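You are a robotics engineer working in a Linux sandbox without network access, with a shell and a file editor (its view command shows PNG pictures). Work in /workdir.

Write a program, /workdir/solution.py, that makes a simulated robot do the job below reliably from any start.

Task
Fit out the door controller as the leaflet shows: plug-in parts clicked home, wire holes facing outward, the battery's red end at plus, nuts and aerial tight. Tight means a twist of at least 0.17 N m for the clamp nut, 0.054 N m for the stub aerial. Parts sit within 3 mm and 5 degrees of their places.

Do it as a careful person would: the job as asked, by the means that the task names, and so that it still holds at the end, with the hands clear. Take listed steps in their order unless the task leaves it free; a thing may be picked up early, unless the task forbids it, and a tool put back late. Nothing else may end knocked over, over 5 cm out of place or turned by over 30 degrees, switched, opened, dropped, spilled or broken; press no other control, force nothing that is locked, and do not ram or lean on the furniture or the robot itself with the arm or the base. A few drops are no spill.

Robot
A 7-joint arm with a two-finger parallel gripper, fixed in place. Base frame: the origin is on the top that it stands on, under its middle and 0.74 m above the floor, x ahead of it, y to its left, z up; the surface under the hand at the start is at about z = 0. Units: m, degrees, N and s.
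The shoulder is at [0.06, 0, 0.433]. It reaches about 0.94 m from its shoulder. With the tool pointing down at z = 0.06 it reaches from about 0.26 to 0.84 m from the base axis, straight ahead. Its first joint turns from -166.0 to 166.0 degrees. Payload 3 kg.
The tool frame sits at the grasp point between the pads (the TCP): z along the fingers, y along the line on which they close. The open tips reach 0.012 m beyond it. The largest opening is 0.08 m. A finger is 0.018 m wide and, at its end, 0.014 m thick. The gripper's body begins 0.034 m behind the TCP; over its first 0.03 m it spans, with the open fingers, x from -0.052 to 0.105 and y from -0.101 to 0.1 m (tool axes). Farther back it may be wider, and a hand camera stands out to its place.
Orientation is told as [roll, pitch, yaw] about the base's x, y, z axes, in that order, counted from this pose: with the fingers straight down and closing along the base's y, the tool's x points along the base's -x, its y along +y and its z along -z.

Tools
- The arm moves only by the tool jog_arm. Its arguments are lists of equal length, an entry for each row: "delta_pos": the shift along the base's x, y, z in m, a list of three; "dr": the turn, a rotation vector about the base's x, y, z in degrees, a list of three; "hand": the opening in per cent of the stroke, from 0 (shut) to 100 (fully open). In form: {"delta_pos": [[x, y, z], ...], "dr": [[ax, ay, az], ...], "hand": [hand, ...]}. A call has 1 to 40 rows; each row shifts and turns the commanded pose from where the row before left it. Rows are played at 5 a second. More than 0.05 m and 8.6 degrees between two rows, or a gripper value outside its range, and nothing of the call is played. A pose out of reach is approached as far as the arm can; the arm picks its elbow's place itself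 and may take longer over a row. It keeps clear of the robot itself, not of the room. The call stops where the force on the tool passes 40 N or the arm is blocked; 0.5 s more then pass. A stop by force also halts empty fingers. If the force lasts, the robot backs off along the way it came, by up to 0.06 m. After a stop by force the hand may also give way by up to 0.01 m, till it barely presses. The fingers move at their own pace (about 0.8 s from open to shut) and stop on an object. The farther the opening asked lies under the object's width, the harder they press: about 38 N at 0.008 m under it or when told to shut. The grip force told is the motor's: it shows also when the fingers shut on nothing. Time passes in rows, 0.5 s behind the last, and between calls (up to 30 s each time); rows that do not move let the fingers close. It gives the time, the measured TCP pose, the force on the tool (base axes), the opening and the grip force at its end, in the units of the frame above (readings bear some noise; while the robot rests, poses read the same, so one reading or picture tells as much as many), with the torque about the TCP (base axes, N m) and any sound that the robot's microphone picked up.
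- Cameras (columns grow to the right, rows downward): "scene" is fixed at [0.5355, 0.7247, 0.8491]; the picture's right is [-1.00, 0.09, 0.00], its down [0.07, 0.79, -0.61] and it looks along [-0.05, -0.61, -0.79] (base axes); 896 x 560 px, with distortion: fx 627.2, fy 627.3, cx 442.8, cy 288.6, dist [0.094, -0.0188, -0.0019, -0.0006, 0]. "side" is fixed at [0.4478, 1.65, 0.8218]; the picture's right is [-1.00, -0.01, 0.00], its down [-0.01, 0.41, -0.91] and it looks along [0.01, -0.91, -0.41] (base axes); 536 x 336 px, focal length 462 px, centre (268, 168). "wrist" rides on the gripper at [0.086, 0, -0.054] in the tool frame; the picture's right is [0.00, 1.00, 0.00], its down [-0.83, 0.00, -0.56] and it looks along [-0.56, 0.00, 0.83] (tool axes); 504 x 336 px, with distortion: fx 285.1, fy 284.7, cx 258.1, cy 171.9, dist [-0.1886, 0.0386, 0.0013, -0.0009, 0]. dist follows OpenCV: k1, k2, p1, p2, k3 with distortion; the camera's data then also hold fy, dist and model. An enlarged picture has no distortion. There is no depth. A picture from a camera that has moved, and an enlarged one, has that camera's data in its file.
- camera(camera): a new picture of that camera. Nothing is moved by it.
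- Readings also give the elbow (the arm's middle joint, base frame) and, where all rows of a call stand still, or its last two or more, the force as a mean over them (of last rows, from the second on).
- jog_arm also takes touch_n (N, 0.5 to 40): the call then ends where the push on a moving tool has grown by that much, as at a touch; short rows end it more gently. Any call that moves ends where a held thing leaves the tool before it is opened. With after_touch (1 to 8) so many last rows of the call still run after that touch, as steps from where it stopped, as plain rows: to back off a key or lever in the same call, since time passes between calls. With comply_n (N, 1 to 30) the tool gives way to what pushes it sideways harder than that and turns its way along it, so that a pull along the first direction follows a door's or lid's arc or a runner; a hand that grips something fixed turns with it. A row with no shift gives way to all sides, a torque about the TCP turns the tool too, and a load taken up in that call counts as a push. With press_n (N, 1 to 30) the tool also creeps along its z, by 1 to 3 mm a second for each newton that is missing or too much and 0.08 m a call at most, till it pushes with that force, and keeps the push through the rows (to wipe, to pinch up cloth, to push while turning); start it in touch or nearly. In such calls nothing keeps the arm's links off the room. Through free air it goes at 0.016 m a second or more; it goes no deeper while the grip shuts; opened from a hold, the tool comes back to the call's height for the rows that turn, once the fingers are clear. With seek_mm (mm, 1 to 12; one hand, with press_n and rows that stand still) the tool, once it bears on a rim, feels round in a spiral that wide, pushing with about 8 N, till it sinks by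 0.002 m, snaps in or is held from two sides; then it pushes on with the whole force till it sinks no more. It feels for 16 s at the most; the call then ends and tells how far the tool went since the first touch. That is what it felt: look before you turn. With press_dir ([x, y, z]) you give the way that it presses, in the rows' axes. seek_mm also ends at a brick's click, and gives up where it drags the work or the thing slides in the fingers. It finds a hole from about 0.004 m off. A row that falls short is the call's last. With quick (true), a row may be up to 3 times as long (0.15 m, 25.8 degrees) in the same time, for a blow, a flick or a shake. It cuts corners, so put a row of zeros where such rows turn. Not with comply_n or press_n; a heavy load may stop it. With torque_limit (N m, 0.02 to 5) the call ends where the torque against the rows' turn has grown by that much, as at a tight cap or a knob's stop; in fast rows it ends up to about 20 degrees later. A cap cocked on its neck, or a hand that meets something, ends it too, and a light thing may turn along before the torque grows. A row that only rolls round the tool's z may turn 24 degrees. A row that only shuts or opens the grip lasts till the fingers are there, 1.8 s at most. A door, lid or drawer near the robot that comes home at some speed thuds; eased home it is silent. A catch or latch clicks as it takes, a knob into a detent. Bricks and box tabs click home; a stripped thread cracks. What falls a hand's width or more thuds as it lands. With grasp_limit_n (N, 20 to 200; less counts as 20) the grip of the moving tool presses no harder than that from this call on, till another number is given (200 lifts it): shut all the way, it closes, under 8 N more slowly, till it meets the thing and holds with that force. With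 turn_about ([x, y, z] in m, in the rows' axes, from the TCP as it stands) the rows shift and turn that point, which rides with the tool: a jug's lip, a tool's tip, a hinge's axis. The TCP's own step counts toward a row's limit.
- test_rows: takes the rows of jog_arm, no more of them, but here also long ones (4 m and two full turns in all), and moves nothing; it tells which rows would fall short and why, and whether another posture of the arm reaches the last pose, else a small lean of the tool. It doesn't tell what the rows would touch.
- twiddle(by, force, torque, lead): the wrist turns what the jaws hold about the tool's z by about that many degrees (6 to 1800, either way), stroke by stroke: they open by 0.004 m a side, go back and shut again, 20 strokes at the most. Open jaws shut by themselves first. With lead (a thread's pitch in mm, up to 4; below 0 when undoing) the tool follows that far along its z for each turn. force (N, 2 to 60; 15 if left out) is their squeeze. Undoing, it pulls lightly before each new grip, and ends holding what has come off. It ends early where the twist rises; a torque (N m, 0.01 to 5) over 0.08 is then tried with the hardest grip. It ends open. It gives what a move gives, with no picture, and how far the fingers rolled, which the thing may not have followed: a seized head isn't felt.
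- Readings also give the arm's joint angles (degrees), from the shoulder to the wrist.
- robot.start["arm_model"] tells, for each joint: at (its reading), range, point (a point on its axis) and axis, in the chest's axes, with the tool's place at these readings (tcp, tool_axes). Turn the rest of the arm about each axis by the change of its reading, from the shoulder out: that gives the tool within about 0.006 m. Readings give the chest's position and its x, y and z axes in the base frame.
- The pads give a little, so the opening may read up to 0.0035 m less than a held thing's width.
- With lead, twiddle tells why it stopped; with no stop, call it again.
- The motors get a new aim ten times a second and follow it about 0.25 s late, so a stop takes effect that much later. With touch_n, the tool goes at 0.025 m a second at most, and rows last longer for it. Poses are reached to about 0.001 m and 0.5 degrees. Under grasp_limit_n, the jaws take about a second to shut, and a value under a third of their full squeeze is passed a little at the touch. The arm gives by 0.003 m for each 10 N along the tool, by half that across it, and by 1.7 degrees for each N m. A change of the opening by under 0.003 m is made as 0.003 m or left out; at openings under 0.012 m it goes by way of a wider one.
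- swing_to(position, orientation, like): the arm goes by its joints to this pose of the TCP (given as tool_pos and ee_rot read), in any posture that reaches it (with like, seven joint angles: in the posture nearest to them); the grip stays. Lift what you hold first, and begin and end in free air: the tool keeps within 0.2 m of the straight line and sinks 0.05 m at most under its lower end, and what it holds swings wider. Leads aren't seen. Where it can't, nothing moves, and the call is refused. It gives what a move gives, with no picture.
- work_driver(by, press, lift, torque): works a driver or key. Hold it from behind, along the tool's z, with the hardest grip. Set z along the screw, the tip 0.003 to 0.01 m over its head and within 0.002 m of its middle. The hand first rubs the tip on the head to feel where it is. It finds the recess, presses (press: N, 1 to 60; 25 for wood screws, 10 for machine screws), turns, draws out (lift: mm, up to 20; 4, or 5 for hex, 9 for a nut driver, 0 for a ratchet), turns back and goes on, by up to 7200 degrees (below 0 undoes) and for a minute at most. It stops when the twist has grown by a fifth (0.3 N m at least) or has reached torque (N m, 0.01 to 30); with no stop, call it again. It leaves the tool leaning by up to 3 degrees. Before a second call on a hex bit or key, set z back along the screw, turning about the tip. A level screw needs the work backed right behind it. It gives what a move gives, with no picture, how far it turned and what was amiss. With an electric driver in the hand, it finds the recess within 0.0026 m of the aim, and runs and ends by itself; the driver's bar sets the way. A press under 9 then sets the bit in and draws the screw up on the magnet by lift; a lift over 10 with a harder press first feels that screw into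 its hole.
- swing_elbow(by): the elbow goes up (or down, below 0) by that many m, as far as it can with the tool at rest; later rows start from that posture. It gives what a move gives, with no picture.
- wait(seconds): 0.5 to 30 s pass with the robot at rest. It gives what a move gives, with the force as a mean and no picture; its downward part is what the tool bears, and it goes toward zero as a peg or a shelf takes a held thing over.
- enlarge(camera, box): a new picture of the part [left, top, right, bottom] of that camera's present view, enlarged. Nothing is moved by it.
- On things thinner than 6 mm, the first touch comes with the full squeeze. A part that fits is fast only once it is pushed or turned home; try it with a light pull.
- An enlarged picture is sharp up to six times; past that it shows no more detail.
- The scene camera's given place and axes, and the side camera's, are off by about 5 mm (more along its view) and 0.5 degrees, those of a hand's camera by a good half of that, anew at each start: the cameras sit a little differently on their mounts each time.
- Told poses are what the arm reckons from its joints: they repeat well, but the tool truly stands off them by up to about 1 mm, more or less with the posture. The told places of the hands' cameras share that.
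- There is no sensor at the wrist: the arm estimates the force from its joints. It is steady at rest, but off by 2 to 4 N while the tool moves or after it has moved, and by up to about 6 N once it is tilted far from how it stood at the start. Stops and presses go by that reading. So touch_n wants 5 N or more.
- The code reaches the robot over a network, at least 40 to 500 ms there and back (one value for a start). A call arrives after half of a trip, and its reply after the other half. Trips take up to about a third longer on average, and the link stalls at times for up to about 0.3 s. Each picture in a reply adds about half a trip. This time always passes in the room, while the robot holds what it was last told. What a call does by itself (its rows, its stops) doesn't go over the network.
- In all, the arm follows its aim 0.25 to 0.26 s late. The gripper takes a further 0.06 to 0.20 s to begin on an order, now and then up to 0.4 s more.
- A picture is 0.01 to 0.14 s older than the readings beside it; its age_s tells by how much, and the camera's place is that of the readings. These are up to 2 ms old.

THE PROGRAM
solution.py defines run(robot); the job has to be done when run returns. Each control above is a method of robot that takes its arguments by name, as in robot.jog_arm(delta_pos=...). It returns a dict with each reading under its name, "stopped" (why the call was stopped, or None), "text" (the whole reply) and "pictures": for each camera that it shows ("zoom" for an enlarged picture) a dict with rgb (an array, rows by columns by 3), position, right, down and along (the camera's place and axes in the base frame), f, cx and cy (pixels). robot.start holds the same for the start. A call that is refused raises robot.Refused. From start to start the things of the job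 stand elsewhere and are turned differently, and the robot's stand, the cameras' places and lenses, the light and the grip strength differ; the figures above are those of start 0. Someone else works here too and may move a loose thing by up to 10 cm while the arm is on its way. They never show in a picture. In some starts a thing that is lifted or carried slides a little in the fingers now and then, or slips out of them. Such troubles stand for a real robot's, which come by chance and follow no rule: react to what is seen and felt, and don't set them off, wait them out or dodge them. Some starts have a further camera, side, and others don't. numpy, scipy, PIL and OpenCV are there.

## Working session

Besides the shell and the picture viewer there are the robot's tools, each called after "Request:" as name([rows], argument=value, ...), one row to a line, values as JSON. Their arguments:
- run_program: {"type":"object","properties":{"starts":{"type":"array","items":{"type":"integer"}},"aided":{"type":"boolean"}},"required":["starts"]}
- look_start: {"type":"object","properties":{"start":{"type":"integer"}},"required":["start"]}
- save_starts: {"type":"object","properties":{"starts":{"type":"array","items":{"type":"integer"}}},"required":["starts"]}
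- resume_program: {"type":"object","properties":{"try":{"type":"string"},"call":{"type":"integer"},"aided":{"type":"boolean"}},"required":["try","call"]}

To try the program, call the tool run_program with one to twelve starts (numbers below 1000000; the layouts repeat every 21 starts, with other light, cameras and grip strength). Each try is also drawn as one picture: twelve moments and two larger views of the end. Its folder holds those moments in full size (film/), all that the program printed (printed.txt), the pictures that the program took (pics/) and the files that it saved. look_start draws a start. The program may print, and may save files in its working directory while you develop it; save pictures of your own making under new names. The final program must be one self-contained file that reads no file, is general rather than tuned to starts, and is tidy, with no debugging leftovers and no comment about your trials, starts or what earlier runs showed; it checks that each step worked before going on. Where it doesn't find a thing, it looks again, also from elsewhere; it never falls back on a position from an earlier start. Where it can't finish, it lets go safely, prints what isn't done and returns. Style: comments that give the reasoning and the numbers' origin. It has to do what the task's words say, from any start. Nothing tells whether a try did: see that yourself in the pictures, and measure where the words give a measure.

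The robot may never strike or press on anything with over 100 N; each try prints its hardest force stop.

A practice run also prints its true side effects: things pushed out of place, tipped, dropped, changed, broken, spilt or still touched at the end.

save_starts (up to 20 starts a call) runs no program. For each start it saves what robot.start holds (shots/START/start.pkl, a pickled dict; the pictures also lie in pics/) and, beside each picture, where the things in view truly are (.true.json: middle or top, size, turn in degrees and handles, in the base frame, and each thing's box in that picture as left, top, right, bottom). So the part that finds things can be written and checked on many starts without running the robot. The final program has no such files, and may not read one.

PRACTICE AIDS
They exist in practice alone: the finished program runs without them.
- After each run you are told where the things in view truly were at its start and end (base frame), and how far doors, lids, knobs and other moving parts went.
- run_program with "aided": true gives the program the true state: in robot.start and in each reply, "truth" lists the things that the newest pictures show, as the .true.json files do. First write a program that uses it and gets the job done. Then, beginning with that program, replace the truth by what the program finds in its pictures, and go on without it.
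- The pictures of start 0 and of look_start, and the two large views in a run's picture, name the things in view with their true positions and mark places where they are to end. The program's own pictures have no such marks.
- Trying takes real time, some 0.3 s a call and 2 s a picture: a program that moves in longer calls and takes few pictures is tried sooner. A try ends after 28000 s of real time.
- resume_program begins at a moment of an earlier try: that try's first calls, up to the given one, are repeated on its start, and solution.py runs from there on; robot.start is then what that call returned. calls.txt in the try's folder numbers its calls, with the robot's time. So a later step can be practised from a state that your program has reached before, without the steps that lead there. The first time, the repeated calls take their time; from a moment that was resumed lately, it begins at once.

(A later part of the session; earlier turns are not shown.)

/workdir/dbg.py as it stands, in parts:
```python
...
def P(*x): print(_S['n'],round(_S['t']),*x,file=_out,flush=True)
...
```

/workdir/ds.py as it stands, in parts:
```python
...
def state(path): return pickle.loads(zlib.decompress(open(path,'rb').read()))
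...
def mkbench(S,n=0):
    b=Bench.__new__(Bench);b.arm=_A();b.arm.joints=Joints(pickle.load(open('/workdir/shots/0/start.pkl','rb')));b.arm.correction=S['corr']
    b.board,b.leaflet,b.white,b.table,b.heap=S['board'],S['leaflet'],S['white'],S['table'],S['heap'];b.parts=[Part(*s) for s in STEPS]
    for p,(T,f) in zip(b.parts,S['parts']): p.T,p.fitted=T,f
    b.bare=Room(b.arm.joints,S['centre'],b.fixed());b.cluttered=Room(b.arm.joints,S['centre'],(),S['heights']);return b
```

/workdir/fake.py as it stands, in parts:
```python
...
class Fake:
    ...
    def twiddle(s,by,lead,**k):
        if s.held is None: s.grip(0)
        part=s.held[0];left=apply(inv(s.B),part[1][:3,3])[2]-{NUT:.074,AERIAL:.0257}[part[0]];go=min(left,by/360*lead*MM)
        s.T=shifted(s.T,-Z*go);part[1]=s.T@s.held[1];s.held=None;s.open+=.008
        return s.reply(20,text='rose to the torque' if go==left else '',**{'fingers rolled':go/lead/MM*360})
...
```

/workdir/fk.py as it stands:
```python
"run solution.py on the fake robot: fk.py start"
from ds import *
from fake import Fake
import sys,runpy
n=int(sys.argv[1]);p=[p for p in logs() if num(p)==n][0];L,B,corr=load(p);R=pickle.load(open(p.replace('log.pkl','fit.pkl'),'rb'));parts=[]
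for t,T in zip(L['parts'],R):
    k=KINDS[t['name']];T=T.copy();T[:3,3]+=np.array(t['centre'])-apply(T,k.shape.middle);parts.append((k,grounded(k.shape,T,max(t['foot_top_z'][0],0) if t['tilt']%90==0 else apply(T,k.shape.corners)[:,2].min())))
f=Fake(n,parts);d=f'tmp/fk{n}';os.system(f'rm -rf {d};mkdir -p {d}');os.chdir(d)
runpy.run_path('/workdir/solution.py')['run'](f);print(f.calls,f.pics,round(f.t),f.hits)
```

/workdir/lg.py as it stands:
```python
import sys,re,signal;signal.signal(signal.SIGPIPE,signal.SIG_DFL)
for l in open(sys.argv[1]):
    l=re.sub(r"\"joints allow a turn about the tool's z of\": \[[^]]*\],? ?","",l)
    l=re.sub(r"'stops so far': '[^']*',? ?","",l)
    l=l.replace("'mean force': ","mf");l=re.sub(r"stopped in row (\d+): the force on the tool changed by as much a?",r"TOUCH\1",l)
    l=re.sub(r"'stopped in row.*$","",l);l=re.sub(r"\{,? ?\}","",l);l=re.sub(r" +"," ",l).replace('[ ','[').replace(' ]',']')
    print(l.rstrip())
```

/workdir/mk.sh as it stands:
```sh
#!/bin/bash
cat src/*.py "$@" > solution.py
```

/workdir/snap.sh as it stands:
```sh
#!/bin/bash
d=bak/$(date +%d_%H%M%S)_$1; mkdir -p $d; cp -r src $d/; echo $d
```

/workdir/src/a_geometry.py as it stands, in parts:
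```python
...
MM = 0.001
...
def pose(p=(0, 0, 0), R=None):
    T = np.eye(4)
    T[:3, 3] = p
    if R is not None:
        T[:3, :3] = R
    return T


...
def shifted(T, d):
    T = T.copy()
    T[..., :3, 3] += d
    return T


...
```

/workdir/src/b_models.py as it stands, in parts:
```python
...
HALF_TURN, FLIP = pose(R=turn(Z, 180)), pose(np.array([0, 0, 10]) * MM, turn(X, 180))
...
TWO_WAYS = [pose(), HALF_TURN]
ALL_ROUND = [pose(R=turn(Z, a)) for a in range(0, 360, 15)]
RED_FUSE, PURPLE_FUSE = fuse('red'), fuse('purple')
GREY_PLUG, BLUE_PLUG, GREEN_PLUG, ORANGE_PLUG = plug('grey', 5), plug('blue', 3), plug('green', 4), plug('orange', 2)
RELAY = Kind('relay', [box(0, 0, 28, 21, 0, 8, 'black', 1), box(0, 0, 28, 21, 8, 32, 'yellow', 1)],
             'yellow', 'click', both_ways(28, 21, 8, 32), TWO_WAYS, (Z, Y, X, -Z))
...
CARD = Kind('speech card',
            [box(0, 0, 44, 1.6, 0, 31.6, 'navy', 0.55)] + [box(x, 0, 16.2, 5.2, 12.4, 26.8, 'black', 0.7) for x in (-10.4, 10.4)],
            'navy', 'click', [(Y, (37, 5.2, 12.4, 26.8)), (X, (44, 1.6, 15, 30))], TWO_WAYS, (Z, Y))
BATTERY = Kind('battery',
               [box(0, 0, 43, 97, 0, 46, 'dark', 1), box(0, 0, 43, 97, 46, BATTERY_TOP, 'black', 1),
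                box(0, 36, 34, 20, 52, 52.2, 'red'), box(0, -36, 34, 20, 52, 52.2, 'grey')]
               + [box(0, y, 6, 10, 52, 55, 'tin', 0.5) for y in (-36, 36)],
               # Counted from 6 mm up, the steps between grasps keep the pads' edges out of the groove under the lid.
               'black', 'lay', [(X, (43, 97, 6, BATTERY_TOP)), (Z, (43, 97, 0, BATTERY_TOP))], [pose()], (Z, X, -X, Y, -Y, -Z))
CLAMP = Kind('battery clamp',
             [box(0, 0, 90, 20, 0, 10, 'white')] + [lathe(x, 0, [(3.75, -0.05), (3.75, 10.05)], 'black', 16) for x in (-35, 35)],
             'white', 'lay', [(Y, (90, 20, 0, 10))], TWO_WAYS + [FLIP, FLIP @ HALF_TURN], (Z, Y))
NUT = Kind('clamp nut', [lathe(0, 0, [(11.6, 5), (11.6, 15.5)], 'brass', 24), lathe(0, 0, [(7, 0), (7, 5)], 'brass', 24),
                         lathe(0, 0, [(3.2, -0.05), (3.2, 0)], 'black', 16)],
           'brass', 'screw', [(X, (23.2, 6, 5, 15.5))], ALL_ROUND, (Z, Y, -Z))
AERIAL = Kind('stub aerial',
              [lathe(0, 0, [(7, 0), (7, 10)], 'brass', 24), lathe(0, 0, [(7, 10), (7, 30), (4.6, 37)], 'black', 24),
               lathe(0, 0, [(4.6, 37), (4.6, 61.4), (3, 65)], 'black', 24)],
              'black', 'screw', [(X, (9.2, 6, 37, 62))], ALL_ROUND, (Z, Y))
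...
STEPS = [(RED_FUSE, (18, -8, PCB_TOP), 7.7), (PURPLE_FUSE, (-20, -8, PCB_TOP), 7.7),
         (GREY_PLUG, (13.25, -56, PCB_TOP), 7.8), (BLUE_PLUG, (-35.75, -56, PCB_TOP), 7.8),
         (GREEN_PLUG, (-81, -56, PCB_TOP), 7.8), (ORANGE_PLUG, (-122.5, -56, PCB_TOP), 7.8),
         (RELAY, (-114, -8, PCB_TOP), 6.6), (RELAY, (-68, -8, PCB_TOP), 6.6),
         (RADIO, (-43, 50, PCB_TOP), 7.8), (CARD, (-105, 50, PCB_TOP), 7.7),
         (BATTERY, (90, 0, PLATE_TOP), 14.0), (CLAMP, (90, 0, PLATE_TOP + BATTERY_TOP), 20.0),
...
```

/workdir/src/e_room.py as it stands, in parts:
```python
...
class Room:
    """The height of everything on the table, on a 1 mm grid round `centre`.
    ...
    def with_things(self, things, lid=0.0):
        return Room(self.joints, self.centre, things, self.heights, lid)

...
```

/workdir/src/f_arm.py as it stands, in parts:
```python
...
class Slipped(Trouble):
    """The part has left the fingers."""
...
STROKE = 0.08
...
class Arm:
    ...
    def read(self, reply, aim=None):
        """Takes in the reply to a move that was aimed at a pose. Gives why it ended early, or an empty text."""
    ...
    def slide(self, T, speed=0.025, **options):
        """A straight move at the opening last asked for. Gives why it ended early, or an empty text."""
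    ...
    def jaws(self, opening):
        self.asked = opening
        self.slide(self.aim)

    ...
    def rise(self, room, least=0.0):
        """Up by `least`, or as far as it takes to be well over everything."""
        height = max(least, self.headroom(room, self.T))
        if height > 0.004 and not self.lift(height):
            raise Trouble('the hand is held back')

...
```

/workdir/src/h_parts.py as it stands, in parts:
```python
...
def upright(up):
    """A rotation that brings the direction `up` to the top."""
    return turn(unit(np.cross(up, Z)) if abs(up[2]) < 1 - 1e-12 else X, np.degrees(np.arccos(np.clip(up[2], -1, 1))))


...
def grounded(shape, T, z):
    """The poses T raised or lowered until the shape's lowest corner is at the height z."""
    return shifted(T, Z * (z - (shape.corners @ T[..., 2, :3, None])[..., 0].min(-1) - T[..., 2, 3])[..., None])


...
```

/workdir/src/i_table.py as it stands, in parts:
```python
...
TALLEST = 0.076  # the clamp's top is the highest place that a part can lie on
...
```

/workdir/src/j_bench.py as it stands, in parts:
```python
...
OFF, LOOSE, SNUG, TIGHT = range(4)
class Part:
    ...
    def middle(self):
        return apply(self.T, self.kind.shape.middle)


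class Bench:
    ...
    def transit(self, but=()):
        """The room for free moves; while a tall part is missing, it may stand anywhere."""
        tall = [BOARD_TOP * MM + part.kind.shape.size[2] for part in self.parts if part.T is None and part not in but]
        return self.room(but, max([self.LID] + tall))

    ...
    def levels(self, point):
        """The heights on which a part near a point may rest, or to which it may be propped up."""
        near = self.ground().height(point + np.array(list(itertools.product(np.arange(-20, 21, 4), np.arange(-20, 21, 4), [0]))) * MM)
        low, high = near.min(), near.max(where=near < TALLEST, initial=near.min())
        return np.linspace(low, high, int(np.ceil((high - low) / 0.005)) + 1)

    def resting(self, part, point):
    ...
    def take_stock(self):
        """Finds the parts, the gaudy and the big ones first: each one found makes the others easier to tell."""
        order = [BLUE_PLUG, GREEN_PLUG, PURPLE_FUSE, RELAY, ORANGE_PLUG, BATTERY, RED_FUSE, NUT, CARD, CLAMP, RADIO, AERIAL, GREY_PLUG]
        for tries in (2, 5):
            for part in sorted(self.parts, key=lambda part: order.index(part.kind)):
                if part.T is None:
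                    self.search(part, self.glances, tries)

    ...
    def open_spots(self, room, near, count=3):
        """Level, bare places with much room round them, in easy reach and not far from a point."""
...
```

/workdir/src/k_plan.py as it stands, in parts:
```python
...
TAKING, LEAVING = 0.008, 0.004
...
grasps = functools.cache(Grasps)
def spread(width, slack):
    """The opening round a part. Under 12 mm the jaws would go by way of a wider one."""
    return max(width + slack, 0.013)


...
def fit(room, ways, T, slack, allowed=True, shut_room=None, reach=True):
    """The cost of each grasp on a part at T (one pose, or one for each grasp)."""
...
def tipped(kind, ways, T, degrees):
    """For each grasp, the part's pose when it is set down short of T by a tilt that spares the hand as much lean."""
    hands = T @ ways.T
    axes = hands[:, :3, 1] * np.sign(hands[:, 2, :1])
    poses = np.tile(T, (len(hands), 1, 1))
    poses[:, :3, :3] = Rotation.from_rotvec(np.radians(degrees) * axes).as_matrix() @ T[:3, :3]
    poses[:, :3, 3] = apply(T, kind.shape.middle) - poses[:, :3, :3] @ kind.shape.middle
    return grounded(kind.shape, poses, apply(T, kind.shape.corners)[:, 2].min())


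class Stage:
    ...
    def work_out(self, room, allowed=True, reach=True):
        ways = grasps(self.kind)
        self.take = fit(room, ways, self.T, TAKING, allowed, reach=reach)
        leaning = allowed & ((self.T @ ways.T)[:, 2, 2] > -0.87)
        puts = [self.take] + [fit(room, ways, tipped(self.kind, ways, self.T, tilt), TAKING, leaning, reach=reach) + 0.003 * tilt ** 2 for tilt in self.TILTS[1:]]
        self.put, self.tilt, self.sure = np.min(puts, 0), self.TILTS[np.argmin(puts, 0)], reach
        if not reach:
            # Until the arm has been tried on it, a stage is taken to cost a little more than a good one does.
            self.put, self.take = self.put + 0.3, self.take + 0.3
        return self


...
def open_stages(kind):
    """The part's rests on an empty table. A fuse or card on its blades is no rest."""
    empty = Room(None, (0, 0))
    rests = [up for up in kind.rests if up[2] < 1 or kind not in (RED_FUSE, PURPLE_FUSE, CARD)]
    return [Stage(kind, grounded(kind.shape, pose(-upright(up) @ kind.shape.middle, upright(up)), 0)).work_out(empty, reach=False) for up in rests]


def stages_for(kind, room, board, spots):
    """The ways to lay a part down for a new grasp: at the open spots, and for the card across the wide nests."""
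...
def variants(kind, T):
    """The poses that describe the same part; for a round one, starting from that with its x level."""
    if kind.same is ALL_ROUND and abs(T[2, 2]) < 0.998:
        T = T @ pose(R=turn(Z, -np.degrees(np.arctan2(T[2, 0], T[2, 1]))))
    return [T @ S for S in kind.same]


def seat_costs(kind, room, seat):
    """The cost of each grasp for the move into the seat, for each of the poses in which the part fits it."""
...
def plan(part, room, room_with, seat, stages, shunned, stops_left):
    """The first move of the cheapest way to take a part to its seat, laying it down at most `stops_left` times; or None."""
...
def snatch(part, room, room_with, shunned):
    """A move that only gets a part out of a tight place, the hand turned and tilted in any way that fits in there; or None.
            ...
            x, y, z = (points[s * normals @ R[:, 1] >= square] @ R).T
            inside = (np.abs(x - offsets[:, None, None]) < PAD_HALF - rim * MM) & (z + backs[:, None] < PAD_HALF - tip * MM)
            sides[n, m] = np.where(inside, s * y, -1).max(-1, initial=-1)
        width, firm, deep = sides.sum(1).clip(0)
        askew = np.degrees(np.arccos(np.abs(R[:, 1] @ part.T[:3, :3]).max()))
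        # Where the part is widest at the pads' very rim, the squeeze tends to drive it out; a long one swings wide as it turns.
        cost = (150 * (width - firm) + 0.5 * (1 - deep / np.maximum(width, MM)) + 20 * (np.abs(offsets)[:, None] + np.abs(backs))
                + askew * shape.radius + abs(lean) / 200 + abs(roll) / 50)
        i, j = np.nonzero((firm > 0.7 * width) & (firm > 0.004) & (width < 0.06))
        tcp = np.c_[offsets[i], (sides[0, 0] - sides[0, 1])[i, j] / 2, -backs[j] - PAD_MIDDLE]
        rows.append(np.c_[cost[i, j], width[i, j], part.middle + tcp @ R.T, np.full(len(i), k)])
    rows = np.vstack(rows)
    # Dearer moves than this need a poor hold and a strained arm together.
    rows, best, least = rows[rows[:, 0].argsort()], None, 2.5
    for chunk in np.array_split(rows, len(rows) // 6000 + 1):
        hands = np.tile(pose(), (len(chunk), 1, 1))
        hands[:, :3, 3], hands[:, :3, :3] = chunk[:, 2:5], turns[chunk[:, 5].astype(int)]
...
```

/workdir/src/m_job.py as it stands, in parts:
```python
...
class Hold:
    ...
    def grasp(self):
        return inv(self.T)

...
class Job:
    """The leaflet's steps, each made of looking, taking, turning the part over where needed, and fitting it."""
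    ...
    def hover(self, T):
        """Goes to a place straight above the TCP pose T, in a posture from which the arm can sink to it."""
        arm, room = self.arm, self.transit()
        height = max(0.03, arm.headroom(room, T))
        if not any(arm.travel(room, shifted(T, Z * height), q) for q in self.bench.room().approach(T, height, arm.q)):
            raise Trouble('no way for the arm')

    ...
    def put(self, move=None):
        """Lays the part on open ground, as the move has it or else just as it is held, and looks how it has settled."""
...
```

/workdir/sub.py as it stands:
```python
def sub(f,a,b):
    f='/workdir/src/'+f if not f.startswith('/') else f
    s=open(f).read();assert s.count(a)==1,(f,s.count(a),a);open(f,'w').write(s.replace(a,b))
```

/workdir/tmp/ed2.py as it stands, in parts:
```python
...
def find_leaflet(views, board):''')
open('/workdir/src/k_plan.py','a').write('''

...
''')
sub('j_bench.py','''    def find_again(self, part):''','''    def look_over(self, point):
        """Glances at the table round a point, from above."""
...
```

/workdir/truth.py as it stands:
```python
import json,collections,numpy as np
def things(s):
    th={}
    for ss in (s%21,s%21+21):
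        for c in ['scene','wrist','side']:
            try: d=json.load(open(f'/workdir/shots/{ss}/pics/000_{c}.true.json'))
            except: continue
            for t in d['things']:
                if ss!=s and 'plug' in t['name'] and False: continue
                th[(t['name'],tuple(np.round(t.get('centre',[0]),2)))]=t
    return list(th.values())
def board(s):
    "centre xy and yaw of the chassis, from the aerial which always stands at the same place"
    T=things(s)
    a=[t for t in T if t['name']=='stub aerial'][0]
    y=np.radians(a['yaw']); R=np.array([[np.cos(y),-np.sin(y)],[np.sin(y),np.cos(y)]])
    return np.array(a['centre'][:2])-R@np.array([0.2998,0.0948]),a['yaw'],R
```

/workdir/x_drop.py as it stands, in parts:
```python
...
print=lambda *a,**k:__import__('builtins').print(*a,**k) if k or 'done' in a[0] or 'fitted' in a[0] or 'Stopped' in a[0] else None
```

```bash
cd /workdir && python3 - <<'E'
from sub import sub
sub('j_bench.py',"""        \"\"\"The heights on which a part near a point may rest, or to which it may be propped up.\"\"\"""","""        \"\"\"The heights on which a part near a point may rest: leaning on a socket, 28 mm high, or on top of a fitted part.\"\"\"""")
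sub('j_bench.py',"""        low, high = near.min(), near.max(where=near < TALLEST, initial=near.min())
        return np.linspace(low, high, int(np.ceil((high - low) / 0.005)) + 1)
""","""        low, high = near.min(), max(near.min(), min(near.max(), 0.028))
        tops, counts = np.unique(near[(near > 0.03) & (near < TALLEST)].round(3), return_counts=True)
        return np.r_[np.linspace(low, high, int(np.ceil((high - low) / 0.005)) + 1), tops[counts > 6]]
""")
E
OMP_NUM_THREADS=1 python3 t84.py | grep -v "^  " | cut -c1-150; cat > t85.py <<'E'
from ds import *
import sys
np.set_printoptions(precision=3,suppress=True,linewidth=200)
S=state('runs/025_start'+sys.argv[1]+'.pkz');b=mkbench(S);part=b.parts[S['index']]
room,rw,seat=b.room([part]),b.room(),b.board@part.seat
spots=b.open_spots(room,seat[:3,3]);print(part.kind.name,part.middle,part.T[2,:3],'spots',np.array(spots),'stops',S['stops'],len(S['shunned']),'seat',seat[:3,3])
ways=grasps(part.kind);seats,into=seat_costs(part.kind,room,seat);print('seat grasps',np.isfinite(into).sum(),into.min())
out=np.array([fit(rw,ways,T,TAKING,shut_room=room) for T in variants(part.kind,part.T)]);print('out',np.isfinite(out).sum(),out.min())
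st=stages_for(part.kind,room,b.board,spots);t=time.time();m=plan(part,room,rw,seat,st,S['shunned'],3);print(m and (m.width,m.hand[2,:3],m.seats),time.time()-t,len(st),sum(s.sure for s in st))
for s in st:
    if s.sure and len(sys.argv)>2: print(s.T[:3,3],s.T[2,:3],s.T[0,:3],np.isfinite(s.put).sum(),s.put.min(),np.isfinite(s.take).sum())
E
OMP_NUM_THREADS=1 python3 t85.py 4/tight1582 1 | cut -c1-170 | head -24
```

```text
1 battery clamp [-0.4 -0.8 -1.6] [0.033 0.007 0.999] [1003.  928.] [0.803 0.506] 1.4 [0.012 0.016 0.02  0.024 0.028 0.063 0.064] 0.069
11 clamp nut [ 2.   1.  -8.1] [ 0.337  0.642 -0.689] [ 1. 13.] [0.288 0.02 ] 1.1 [0.012 0.016 0.02  0.024 0.028 0.064 0.074] 0.082
13 battery clamp [-0.8 -3.2 -9.6] [ 0.608 -0.167  0.776] [78. 86.] [0.449 0.048] 1.1 [0.007 0.012 0.016 0.02  0.024 0.028] 0.023
6 battery clamp [ 0.7 -0.3 -1.7] [0.007 0.014 1.   ] [1052.  887.] [0.81  0.615] 1.4 [0.012 0.016 0.02  0.024 0.028 0.063 0.064] 0.069
9 battery clamp [-0.9  3.6 -0.4] [-0.001  1.    -0.007] [630. 109.] [0.719 0.377] 1.3 [0.012 0.016 0.02  0.024 0.028 0.064] 0.069
6 stub aerial [ -5.2   1.3 -10.3] [ 0.006  0.992 -0.123] [-65.  24.] [0.164 0.057] 1.9 [0.019 0.023 0.027] 0.03
13 stub aerial [-0.  -0.2 -0.9] [0.166 0.986 0.002] [620. 495.] [0.393 0.616] 2.3 [0.011 0.016 0.02  0.024 0.028] 0.027
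clamp nut [0.395 0.251 0.008] [-0. -0. -1.] spots [[0.39  0.246 0.   ]
 [0.465 0.301 0.   ]
 [0.33  0.316 0.   ]] stops 3 0 seat [0.41  0.007 0.074]
seat grasps 384 0.011111248
out 31310 3.3466907e-07
None 4.0683159828186035 108 0
```

```bash
cd /workdir && cat > t86.py <<'E'
from ds import *
import collections
c=collections.defaultdict(collections.Counter)
for f in glob.glob('runs/0[12][0-9]_start*/stock.pkz'):
    S=state(f)
    for (T,_),st in zip(S['parts'],STEPS):
        if T is not None:
            u=T[2,:3];k=np.abs(u).argmax();c[st[0].name][('+-'[int(u[k]<0)] if k==2 else '')+('xyz'[k] if st[0].same is not ALL_ROUND or k==2 else 'side')]+=1
for k,v in c.items(): print(k,dict(v))
b=mkbench(state('runs/025_start4/stock.pkz'))
for part in b.parts:
    kind=part.kind;room=b.bare;seat=b.board@part.seat;spots=b.open_spots(room,seat[:3,3]);out=[]
    for up in kind.rests:
        part.T=grounded(kind.shape,pose(spots[0]-upright(up)@kind.shape.middle,upright(up)),0)
        r=[plan(part,room,room.with_things([(kind.shape,part.T)]),seat,stages_for(kind,room,b.board,spots),[],n) for n in (3,)]
        out.append((np.round(up).astype(int).tolist(),r[0] is not None))
    print(kind.name,[u for u,ok in out if not ok],flush=True)
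E
OMP_NUM_THREADS=1 python3 t86.py
```

```text
red fuse {'y': 69}
purple fuse {'y': 72, '+z': 3}
grey plug {'+z': 6, 'y': 67}
blue plug {'y': 68, '+z': 3, '-z': 4}
green plug {'y': 75}
orange plug {'x': 60, '+z': 15}
relay {'y': 150}
radio module {'+z': 75}
speech card {'+z': 75}
battery {'+z': 75}
battery clamp {'+z': 74}
clamp nut {'+z': 144, 'side': 6}
stub aerial {'+z': 74}
red fuse []
purple fuse []
grey plug []
blue plug []
green plug []
orange plug []
relay []
relay []
radio module []
speech card []
battery []
battery clamp [[0, 1, 0]]
clamp nut [[0, 0, -1]]
clamp nut [[0, 0, -1]]
stub aerial []
```

```bash
cd /workdir && cat > t87.py <<'E'
from ds import *
np.set_printoptions(precision=2,suppress=True,linewidth=200)
for kind in (NUT,):
    ways=grasps(kind)
    for s in open_stages(kind):
        H=s.T@ways.T;lean=np.degrees(np.arccos((-H[:,2,2]).clip(-1,1)))*np.sign(H[:,2,0]+1e-9)
        ok=np.isfinite(s.take);p=np.isfinite(s.put);print(s.T[2,:3],'take',lean[ok].min().round(),lean[ok].max().round(),'put',lean[p].min().round(),lean[p].max().round())
    up,side,down=open_stages(kind)
    H=down.T@ways.T;lean=np.degrees(np.arccos((-H[:,2,2]).clip(-1,1)))*np.sign(H[:,2,0]+1e-9)
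    empty=Room(None,(0,0))
    for dz in (0,2,4,5.3,8):
        take=fit(empty,ways,shifted(down.T,Z*dz*MM),TAKING,reach=False);ok=np.isfinite(take)
        r=[]
        for tilt in (0,5,10,15,20):
            put=fit(empty,ways,tipped(kind,ways,side.T,tilt),TAKING,ok,reach=False);tot=take+put+ways.cost;r.append((tilt,round(float(tot.min()),2),lean[tot.argmin()].round()))
        print(dz,lean[ok].min().round(),lean[ok].max().round(),r)
E
OMP_NUM_THREADS=1 python3 t87.py; sed -n 104,124p src/b_models.py; grep -h -A14 -E "TROUBLE in .* slipped" runs/0[12]*/out.txt | grep -E "interpret.*nut" | awk '{print $(NF-4),$(NF-3),$(NF-2),$(NF-1)}' | head -20
```

```text
[0. 0. 1.] take -35.0 55.0 put -35.0 55.0
[0. 1. 0.] take -35.0 55.0 put -35.0 55.0
[ 0.  0. -1.] take -35.0 55.0 put -35.0 55.0
0 -35.0 55.0 [(0, inf, np.float64(180.0)), (5, inf, np.float64(180.0)), (10, inf, np.float64(180.0)), (15, inf, np.float64(180.0)), (20, inf, np.float64(180.0))]
2 -35.0 55.0 [(0, 1.2, np.float64(55.0)), (5, inf, np.float64(180.0)), (10, inf, np.float64(180.0)), (15, inf, np.float64(180.0)), (20, inf, np.float64(180.0))]
4 -35.0 55.0 [(0, 0.98, np.float64(55.0)), (5, inf, np.float64(180.0)), (10, inf, np.float64(180.0)), (15, inf, np.float64(180.0)), (20, inf, np.float64(180.0))]
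5.3 -35.0 60.0 [(0, 0.9, np.float64(55.0)), (5, inf, np.float64(180.0)), (10, inf, np.float64(180.0)), (15, inf, np.float64(180.0)), (20, inf, np.float64(180.0))]
8 -40.0 60.0 [(0, 0.74, np.float64(55.0)), (5, 1.26, np.float64(60.0)), (10, inf, np.float64(180.0)), (15, inf, np.float64(180.0)), (20, inf, np.float64(180.0))]

# The nests on the kit board: what belongs in each, its place, its inner size and the height of its rim.
NESTS = [(RELAY, -345, 95, 29.2, 22.2, 13.3), (RELAY, -270, 95, 29.2, 22.2, 13.3), (BLUE_PLUG, -345, 5, 23.7, 10.2, 13.3),
         (ORANGE_PLUG, -260, 5, 16.2, 10.2, 13.3), (GREEN_PLUG, -345, -55, 31.2, 10.2, 13.3),
         (GREY_PLUG, -260, -55, 38.7, 10.2, 13.3), (RADIO, 200, 100, 35.2, 13.2, 13.3), (PURPLE_FUSE, -195, 5, 15.0, 2.2, 15.3),
         (RED_FUSE, -195, -55, 15.0, 2.2, 15.3), (CARD, -190, 95, 44.6, 2.2, 15.3)]


def board_pieces():
    """The kit board with its label, its empty nests and the stops at the chassis' corners."""
    pieces = [box(0, 20, 800, 270, 0, BOARD_TOP, 'board'), box(-347, -103.5, 96, 14, BOARD_TOP, 8.05, 'dark')]
    for _, x, y, size_x, size_y, top in NESTS:
        pieces += pocket(x, y, size_x, size_y, 3.2, BOARD_TOP, top, 0.3, 'dark')
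    for sx, sy in itertools.product((-1, 1), repeat=2):
        pieces += [box(sx * 145, sy * 74, 8, 30, BOARD_TOP, 18, 'dark', 1), box(sx * 134, sy * 85, 30, 8, BOARD_TOP, 18, 'dark', 1)]
    return pieces


CHASSIS = Shape(chassis_pieces(), 3 * MM)
BOARD = Shape(board_pieces(), 3 * MM)
# A sheet that leans back on its foot; the origin is the middle of its lower edge.
[ 0.25 -0.06 0.97]
up [0.07 0.22 0.97]
[ 0.13 -0.07 0.99]
up [-0. -0. -1.]
up [-0. -0. -1.]
[ 0. -0. -1.]
up [-0. -0. 1.]
[ 0. 0. -1.]
[ 0. 0. -1.]
[ 0. 0. -1.]
up [-0. 0. -1.]
up [-0. 0. -1.]
up [-0. 0. -1.]
up [0. 0. 1.]
[ 0. -0. -1.]
[-0.01 -0.02 -1. ]
[ 0. 0. -1.]
up [0. 1. 0.]
up [-0.26 0.96 0.14]
up [0. 1. 0.]
```

```bash
cd /workdir && cat > t88.py <<'E'
from ds import *
np.set_printoptions(precision=2,suppress=True,linewidth=200)
kind=NUT;ways=grasps(kind);up,side,down=open_stages(kind)
L=lambda H:np.degrees(np.arccos((-H[:,2,2]).clip(-1,1)))*np.sign(H[:,2,0]+1e-9)
a=L(side.T@ways.T);b=L(tipped(kind,ways,side.T,10)@ways.T)
for x in (-35,55): i=np.abs(a-x)<1;print(x,np.unique(b[i].round()))
for k in (RED_FUSE,GREY_PLUG,RELAY,CARD,AERIAL): print(k.name,[np.unique(s.tilt[np.isfinite(s.put)],return_counts=True) for s in open_stages(k)][:2])
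E
OMP_NUM_THREADS=1 python3 t88.py; grep -h -E "PLAN.*stage" runs/024*/out.txt | sed -E 's/.*lean (-?[0-9]+) \((-?[0-9]+).*up (\[.*\])'"'"'.*/\1 \2 \3/' | sort | uniq -c | sort -rn | head -20;  grep -h -E "PLAN.*SEAT" runs/024*/out.txt | sed -E 's/.*PLAN (.*) up.*lean (-?[0-9]+) \((-?[0-9]+).*/\1 \2 \3/' | sort | uniq -c | sort -rn | head -24
```

```text
-35 [-45.]
55 [65.]
red fuse [(array([ 0,  5, 10]), array([362,   6,   4])), (array([0]), array([1276]))]
grey plug [(array([0]), array([3432])), (array([ 0, 10]), array([1142,    6]))]
relay [(array([0]), array([3132])), (array([ 0,  5, 10]), array([1277,   11,    3]))]
speech card [(array([ 0,  5, 10]), array([140,   1,  11]))]
stub aerial [(array([0]), array([2704])), (array([ 0,  5, 10]), array([824,  71,  35]))]
     13 0 0 [0. 1. 0.]
      9 -35 55 [0. 0. 1.]
      9 -30 60 [0. 0. 1.]
      3 -5 -5 [0. 1. 0.]
      2 55 -35 [0. 0. 1.]
      2 2 -5 [0. 1. 0.]
      2 10 10 [1. 0. 0.]
      2 10 10 [0. 1. 0.]
      2 0 0 [1. 0. 0.]
      2 -10 -10 [0. 1. 0.]
      1 7 0 [0. 1. 0.]
      1 6 -25 [0. 1. 0.]
      1 5 5 [0. 1. 0.]
      1 23 10 [0. 1. 0.]
      1 22 0 [0. 1. 0.]
      1 21 50 [0. 1. 0.]
      1 20 20 [0. 1. 0.]
      1 19 -10 [0. 1. 0.]
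      1 15 15 [ 0. -1.  0.]
      1 13 0 [0. 1. 0.]
     30 clamp nut 0 0
     12 battery 0 0
     11 speech card 0 0
     10 stub aerial 0 0
      9 relay 45 -45
      8 grey plug 0 0
      7 radio module 0 0
      7 orange plug 0 0
      6 green plug 55 -35
      6 clamp nut -1 0
      6 blue plug 0 0
      5 relay 50 -40
      5 red fuse 50 -40
      5 clamp nut 1 0
      4 relay -30 60
      4 red fuse 45 -45
      4 purple fuse 50 -40
      4 purple fuse 45 -45
      4 battery clamp 0 0
      3 relay 40 -50
      3 relay 0 0
      3 green plug -30 60
      3 blue plug 55 -35
      2 purple fuse -30 60
```

```bash
cd /workdir && cat > t89.py <<'E'
from ds import *
import sys
L=lambda H:int(np.round(np.degrees(np.arccos(min(-H[2,2],1)))*np.sign(H[2,0]+1e-9)))
t=time.time()
for f in ('024_start29','024_start37','024_start57','024_start70','025_start3'):
    b=mkbench(state(f'runs/{f}/stock.pkz'))
    for k,part in enumerate(b.parts):
        if part.T is not None:
            room,rw,seat=b.room([part]),b.room(),b.board@part.seat
            m=plan(part,room,rw,seat,stages_for(part.kind,room,b.board,b.open_spots(room,seat[:3,3])),[],3)
            print(f,part.kind.name,m and (round(m.width*1e3),L(m.hand),L(m.goal@m.grasp),m.seats,(m.goal[2,:3].round(2)+0).tolist(),(m.grasp[:3,3]*1e3).round().tolist()),flush=True)
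        part.T,part.fitted=b.board@part.seat,True
print(time.time()-t,file=sys.stderr)
E
export OMP_NUM_THREADS=1; mkdir -p tmp; python3 t89.py > tmp/a.txt; python3 - <<'E'
from sub import sub
sub('k_plan.py',"""    axes = hands[:, :3, 1] * np.sign(hands[:, 2, :1])""","""    axes = -hands[:, :3, 1] * np.sign(hands[:, 2, :1])""")
sub('k_plan.py',"""+ 0.003 * tilt ** 2""","""+ 0.012 * tilt ** 2""")
E
python3 t88.py | head -2; python3 t89.py > tmp/b.txt; diff tmp/a.txt tmp/b.txt; python3 t85.py 4/tight1582 1 | cut -c1-170 | tail -5
```

```text
-35 [-25.]
55 [45.]
7c7
< 024_start29 relay (28, 0, 0, False, [0.0, 1.0, 0.0], [0.0, 6.0, 20.0])
---
> 024_start29 relay (28, -25, 60, False, [0.0, 0.09, 1.0], [0.0, 9.0, 28.0])
36c36
< 024_start57 orange plug (16, 0, 0, False, [1.0, 0.0, 0.0], [9.0, 0.0, 16.0])
---
> 024_start57 orange plug (16, -25, 60, False, [0.09, 0.0, 1.0], [9.0, 0.0, 27.0])
48c48
< 024_start70 grey plug (38, -36, 60, False, [0.0, 0.0, 1.0], [0.0, 12.0, 27.0])
---
> 024_start70 grey plug (38, -36, 55, False, [0.0, 0.09, 1.0], [0.0, 12.0, 25.0])
51c51
< 024_start70 orange plug (16, 55, -35, False, [0.0, 0.0, 1.0], [12.0, 0.0, 19.0])
---
> 024_start70 orange plug (16, 50, -35, False, [0.09, 0.0, 1.0], [10.0, 0.0, 19.0])
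63c63
< 025_start3 grey plug (38, -35, 55, False, [0.0, 0.0, 1.0], [0.0, 16.0, 20.0])
---
> 025_start3 grey plug (38, -30, 55, False, [0.0, 0.09, 1.0], [0.0, 12.0, 20.0])
seat grasps 384 0.011111248
out 31310 3.3466907e-07
(np.float64(0.0232), array([ 0.766,  0.   , -0.643]), False) 8.27176284790039 108 2
[0.39  0.246 0.   ] [0. 0. 1.] [1. 0. 0.] 3668 0.01688380539417267 2840
[0.39  0.254 0.012] [0. 1. 0.] [1. 0. 0.] 3986 0.01671755127608776 3125261.3322722911835
255.5704743862152
```

```bash
cd /workdir && export OMP_NUM_THREADS=1 && python3 - <<'E'
from sub import sub
sub('b_models.py',"""'white', 'lay', [(Y, (90, 20, 0, 10))], TWO_WAYS + [FLIP, FLIP @ HALF_TURN], (Z, Y))""","""'white', 'lay', [(Y, (90, 20, 0, 10)), (Z, (90, 20, 0, 10))], TWO_WAYS + [FLIP, FLIP @ HALF_TURN], (Z, Y, X))""")
E
python3 t85.py 5/tight1600 1 | cut -c1-170 | tail -6; cat > t90.py <<'E'
from ds import *
import sys
ims=[]
for n in sys.argv[1:]:
    S=state('runs/025_start'+n+'.pkz');b=mkbench(S);part=b.parts[S['index']];r=b.room()
    c=((part.middle[:2]-r.origin)/MM).astype(int);h=r.heights[c[0]-150:c[0]+150,c[1]-150:c[1]+150]*r.UNIT
    im=cv2.applyColorMap((h/.1*255).clip(0,255).astype(np.uint8),cv2.COLORMAP_TURBO)[::-1,::-1].copy();cv2.circle(im,(150,150),40,(255,255,255),1);ims.append(im)
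cv2.imwrite('v/m1.png',np.hstack(ims))
E
python3 t90.py 11/stuck1651 14/stuck1428 6/stuck654 4/tight2226
```

```text
out 7592 2.0496414e-06
(np.float64(0.01), array([-0.5  ,  0.   , -0.866]), False) 6.1705968379974365 108 4
[0.106 0.411 0.   ] [0. 0. 1.] [1. 0. 0.] 2099 4.7720150178065524e-05 1105
[0.111 0.411 0.045] [1. 0. 0.] [ 0.  0. -1.] 6357 1.2731526112474967e-05 5159
[0.106 0.411 0.   ] [0. 0. 1.] [ 0.866 -0.5    0.   ] 2107 0.00017259136075153947 1081
[0.106 0.411 0.   ] [0. 0. 1.] [ 0.5   -0.866  0.   ] 2216 0.0001379797759000212 1107
```

View /workdir/v/m1.png

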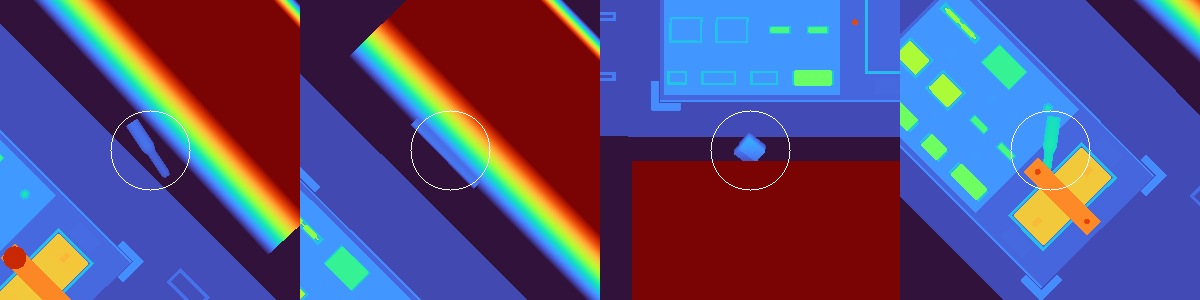

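```bash
cd /workdir && export OMP_NUM_THREADS=1 && python3 - <<'E'
from sub import sub
sub('k_plan.py',"""(firm > 0.004) & (width < 0.06))""","""(firm > 0.004) & (width < 0.072))""")
sub('k_plan.py',"""    return max(width + slack, 0.013)""","""    return min(max(width + slack, 0.013), STROKE)""")
E
cat > t91.py <<'E'
from ds import *
import sys
np.set_printoptions(precision=3,suppress=True,linewidth=200)
for n in sys.argv[1:]:
    S=state('runs/025_start'+n+'.pkz');b=mkbench(S);part=b.parts[S['index']];t=time.time()
    m=snatch(part,b.room([part]),b.room(),[]);print(n,part.kind.name,m and (m.width,m.opening,m.grasp[:3,3]*1e3,m.hand[2,:3]),round(time.time()-t,1))
E
python3 t91.py 11/stuck1651 6/stuck654 4/tight2226 3/tight284
```

```text
11/stuck1651 stub aerial (np.float64(0.066), 0.08, array([ 3.378, 10.525, 32.38 ]), array([ 0.5  ,  0.   , -0.866])) 2.8
6/stuck654 blue plug (np.float64(0.032), np.float64(0.048), array([-6.201, -6.609, 19.87 ]), array([ 0.5  ,  0.   , -0.866])) 7.9
4/tight2226 stub aerial (np.float64(0.014), np.float64(0.024), array([-0.363,  9.605,  8.782]), array([ 0.087,  0.   , -0.996])) 2.4
3/tight284 red fuse (np.float64(0.022), np.float64(0.032), array([ 0.151, 12.294, 13.968]), array([ 0.5  ,  0.   , -0.866])) 4.8
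```

```bash
cd /workdir && python3 lg.py runs/025_start1/out.txt | grep -E "FITTED|FAILED" | cut -c1-60 | head -8; python3 lg.py runs/025_start1/out.txt | awk '/FITTED blue/{f=1} f{print} /(FAILED|FITTED) green/{exit}' | grep -E "interpret|PLAN|DROP|TROUBLE|DRAG|STUCK|find_again|FAILED|FITTED|PUSH" | cut -c1-140 | head -40
```

```text
402 614 FITTED red fuse cpu 179 real 1549
551 834 FITTED purple fuse cpu 219 real 2070
726 1095 FITTED grey plug cpu 266 real 2611
872 1306 FITTED blue plug cpu 298 real 3035
959 1458 FAILED green plug cpu 353 real 3349
1048 1598 FITTED orange plug cpu 381 real 3660
1135 1721 FITTED relay cpu 402 real 3966
1223 1850 FITTED relay cpu 417 real 4284
872 1306 FITTED blue plug cpu 298 real 3035
872 1306 PLAN green plug up [-0. 1. -0.] width 30.0 38 at [0. 9.8 15.6] lean -15 (-15, 'stage [400. -223.] up [0. 1. 0.]') 0.7
901 1351 interpret d208 green plug 2 score 715 lead 208 [0.73 0.93] [400.7 -236.3 8.1] up [-0. 1. -0.] 2.4
901 1351 PLAN green plug up [-0. 1. -0.] width 30.0 38 at [0. 13.1 25.7] lean 55 (-35, 'SEAT') 0.6
917 1375 TROUBLE in seat the part slipped out of the fingers
931 1390 interpret d216 green plug 2 score 740 lead 238 [0.81 0.91] [145.2 -61.7 8.1] up [-0. 1. -0.] 2.6
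931 1390 find_again green plug True
931 1390 PLAN none green plug 0.4
931 1390 PLAN none green plug 8.8
931 1390 DRAG None 0.7
931 1390 STUCK 10
945 1417 interpret d220 green plug 2 score 537 lead 173 [0.77 0.93] [145.1 -61.4 8.1] up [-0. 1. -0.] 2.6
945 1417 find_again green plug True
945 1417 PLAN none green plug 0.5
945 1417 PLAN none green plug 9.1
945 1417 DRAG None 0.7
945 1417 STUCK 11
958 1446 interpret d224 green plug 2 score 726 lead 231 [0.75 0.9] [145.4 -61.6 8.1] up [-0. 1. -0.] 2.6
958 1446 find_again green plug True
958 1446 PLAN none green plug 0.3
958 1446 PLAN none green plug 7.3
958 1446 DRAG None 0.5
958 1446 STUCK 8
959 1458 FAILED green plug cpu 353 real 3349
```

```bash
cd /workdir && cat fk.sh && cat > x_nut.py <<'E'

_S['cap']=1500;_lu=Job.line_up
def _line(j,seat):
    p,arm=j.hold.part,j.arm;key=('drops',id(p));rng=_S.setdefault('rng',np.random.default_rng(int(abs(arm.robot.start['tool_pos'][0])*1e4)+7))
    if _S.setdefault(key,0)<{NUT:2,CLAMP:1}.get(p.kind,0):
        _S[key]+=1;arm.rise(j.transit(),.02);off=rng.normal(size=3)*[1,1,0]*rng.choice([.004,.02,.04])
        if rng.random()<.35: off=(arm.T-seat@j.hold.grasp)[:3,3]*[1,1,0]*rng.uniform(.3,.8)
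        try: j.hover(shifted(seat@j.hold.grasp,off))
        except Trouble: j.hover(seat@j.hold.grasp)
        arm.load=np.zeros((0,3));arm.jaws(max(arm.opening+.005,.013));arm.slide(shifted(arm.aim,np.r_[rng.normal(size=2)*.01,.02]),.1);arm.jaws(0)
        P('DROP',p.kind.name,(off*1e3).round());raise Slipped('dropped')
    return _lu(j,seat)
Job.line_up=_line
def _screw(j,seat):
    arm,h=j.arm,j.hold;arm.load=np.zeros((0,3));arm.asked=spread(h.width,.012)
    arm.read(arm.robot.twiddle(by=360,force=20,torque=.05,lead=j.THREADS[h.kind][1]));h.part.screwed=TIGHT;h.part.fitted=True
Job.screw=_screw
def _w(j):
    j.bench.take_stock()
    try:
        for p in j.bench.parts[10:14]:
            if all(o.fitted for o in j.bench.parts if o.kind is {CLAMP:BATTERY,NUT:BATTERY}.get(p.kind)): j.fit(p)
    except Exception: P(__import__('traceback').format_exc());raise
Job.work=_w
print=lambda *a,**k:__import__('builtins').print(*a,**k) if k or 'Stopped' in a[0] else None
E
EXTRA=x_nut.py timeout 560 ./fk.sh 1 12; for n in 1 12; do python3 lg.py tmp/fk$n/out.txt | grep -E "PLAN|DROP|TROUBLE|FITTED|FAILED|Error|Trace|stock" | cut -c1-130 | tail -12; done
```

```text
#!/bin/bash
cd /workdir; export OMP_NUM_THREADS=1 OPENBLAS_NUM_THREADS=1; ./mk.sh dbg.py $EXTRA
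for n in "$@"; do (timeout 1500 python3 fk.py $n 2>&1 | tail -5) & done; wait
605 329 579 []
801 442 782 []
225 240 DROP battery clamp [225. -93. -0.]
225 240 TROUBLE in seat dropped
239 253 PLAN battery clamp up [0. 0. 1.] width 20.0 28 at [-0.3 0. 16.6] lean 5 (5, 'SEAT') 1.1
268 288 FITTED battery clamp cpu 146 real 150
268 288 PLAN clamp nut up [-0. -0. 1.] width 23.2 31 at [0. 0. 16.2] lean 0 (0, 'SEAT') 13.4
288 319 DROP clamp nut [-32. -17. 0.]
288 319 TROUBLE in seat dropped
427 425 FAILED clamp nut cpu 209 real 215
427 425 PLAN clamp nut up [-0. -0. 1.] width 23.2 31 at [0. 0. 16.2] lean 0 (0, 'SEAT') 8.8
445 452 DROP clamp nut [40. 48. 0.]
445 452 TROUBLE in seat dropped
605 579 FAILED clamp nut cpu 277 real 285
394 415 TROUBLE in seat dropped
408 428 PLAN clamp nut up [-0. -0. 1.] width 23.2 31 at [0. 0. 16.2] lean 0 (0, 'SEAT') 8.9
424 450 DROP clamp nut [-7. -0. 0.]
424 450 TROUBLE in seat dropped
571 558 FAILED clamp nut cpu 243 real 247
571 558 PLAN clamp nut up [-0. 0. 1.] width 23.2 31 at [0. 0. 16.2] lean 0 (0, 'SEAT') 8.0
591 588 DROP clamp nut [-84. -89. -0.]
591 588 TROUBLE in seat dropped
605 603 PLAN clamp nut up [0. -0. 1.] width 23.2 31 at [0. 0. 16.2] lean 0 (0, 'SEAT') 13.4
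628 639 DROP clamp nut [2. 6. -0.]
628 639 TROUBLE in seat dropped
801 782 FAILED clamp nut cpu 328 real 334
```

```bash
cd /workdir && ./mk.sh dbg.py x_nut.py && ./snap.sh nut1
```

```text
bak/30_132650_nut1
```

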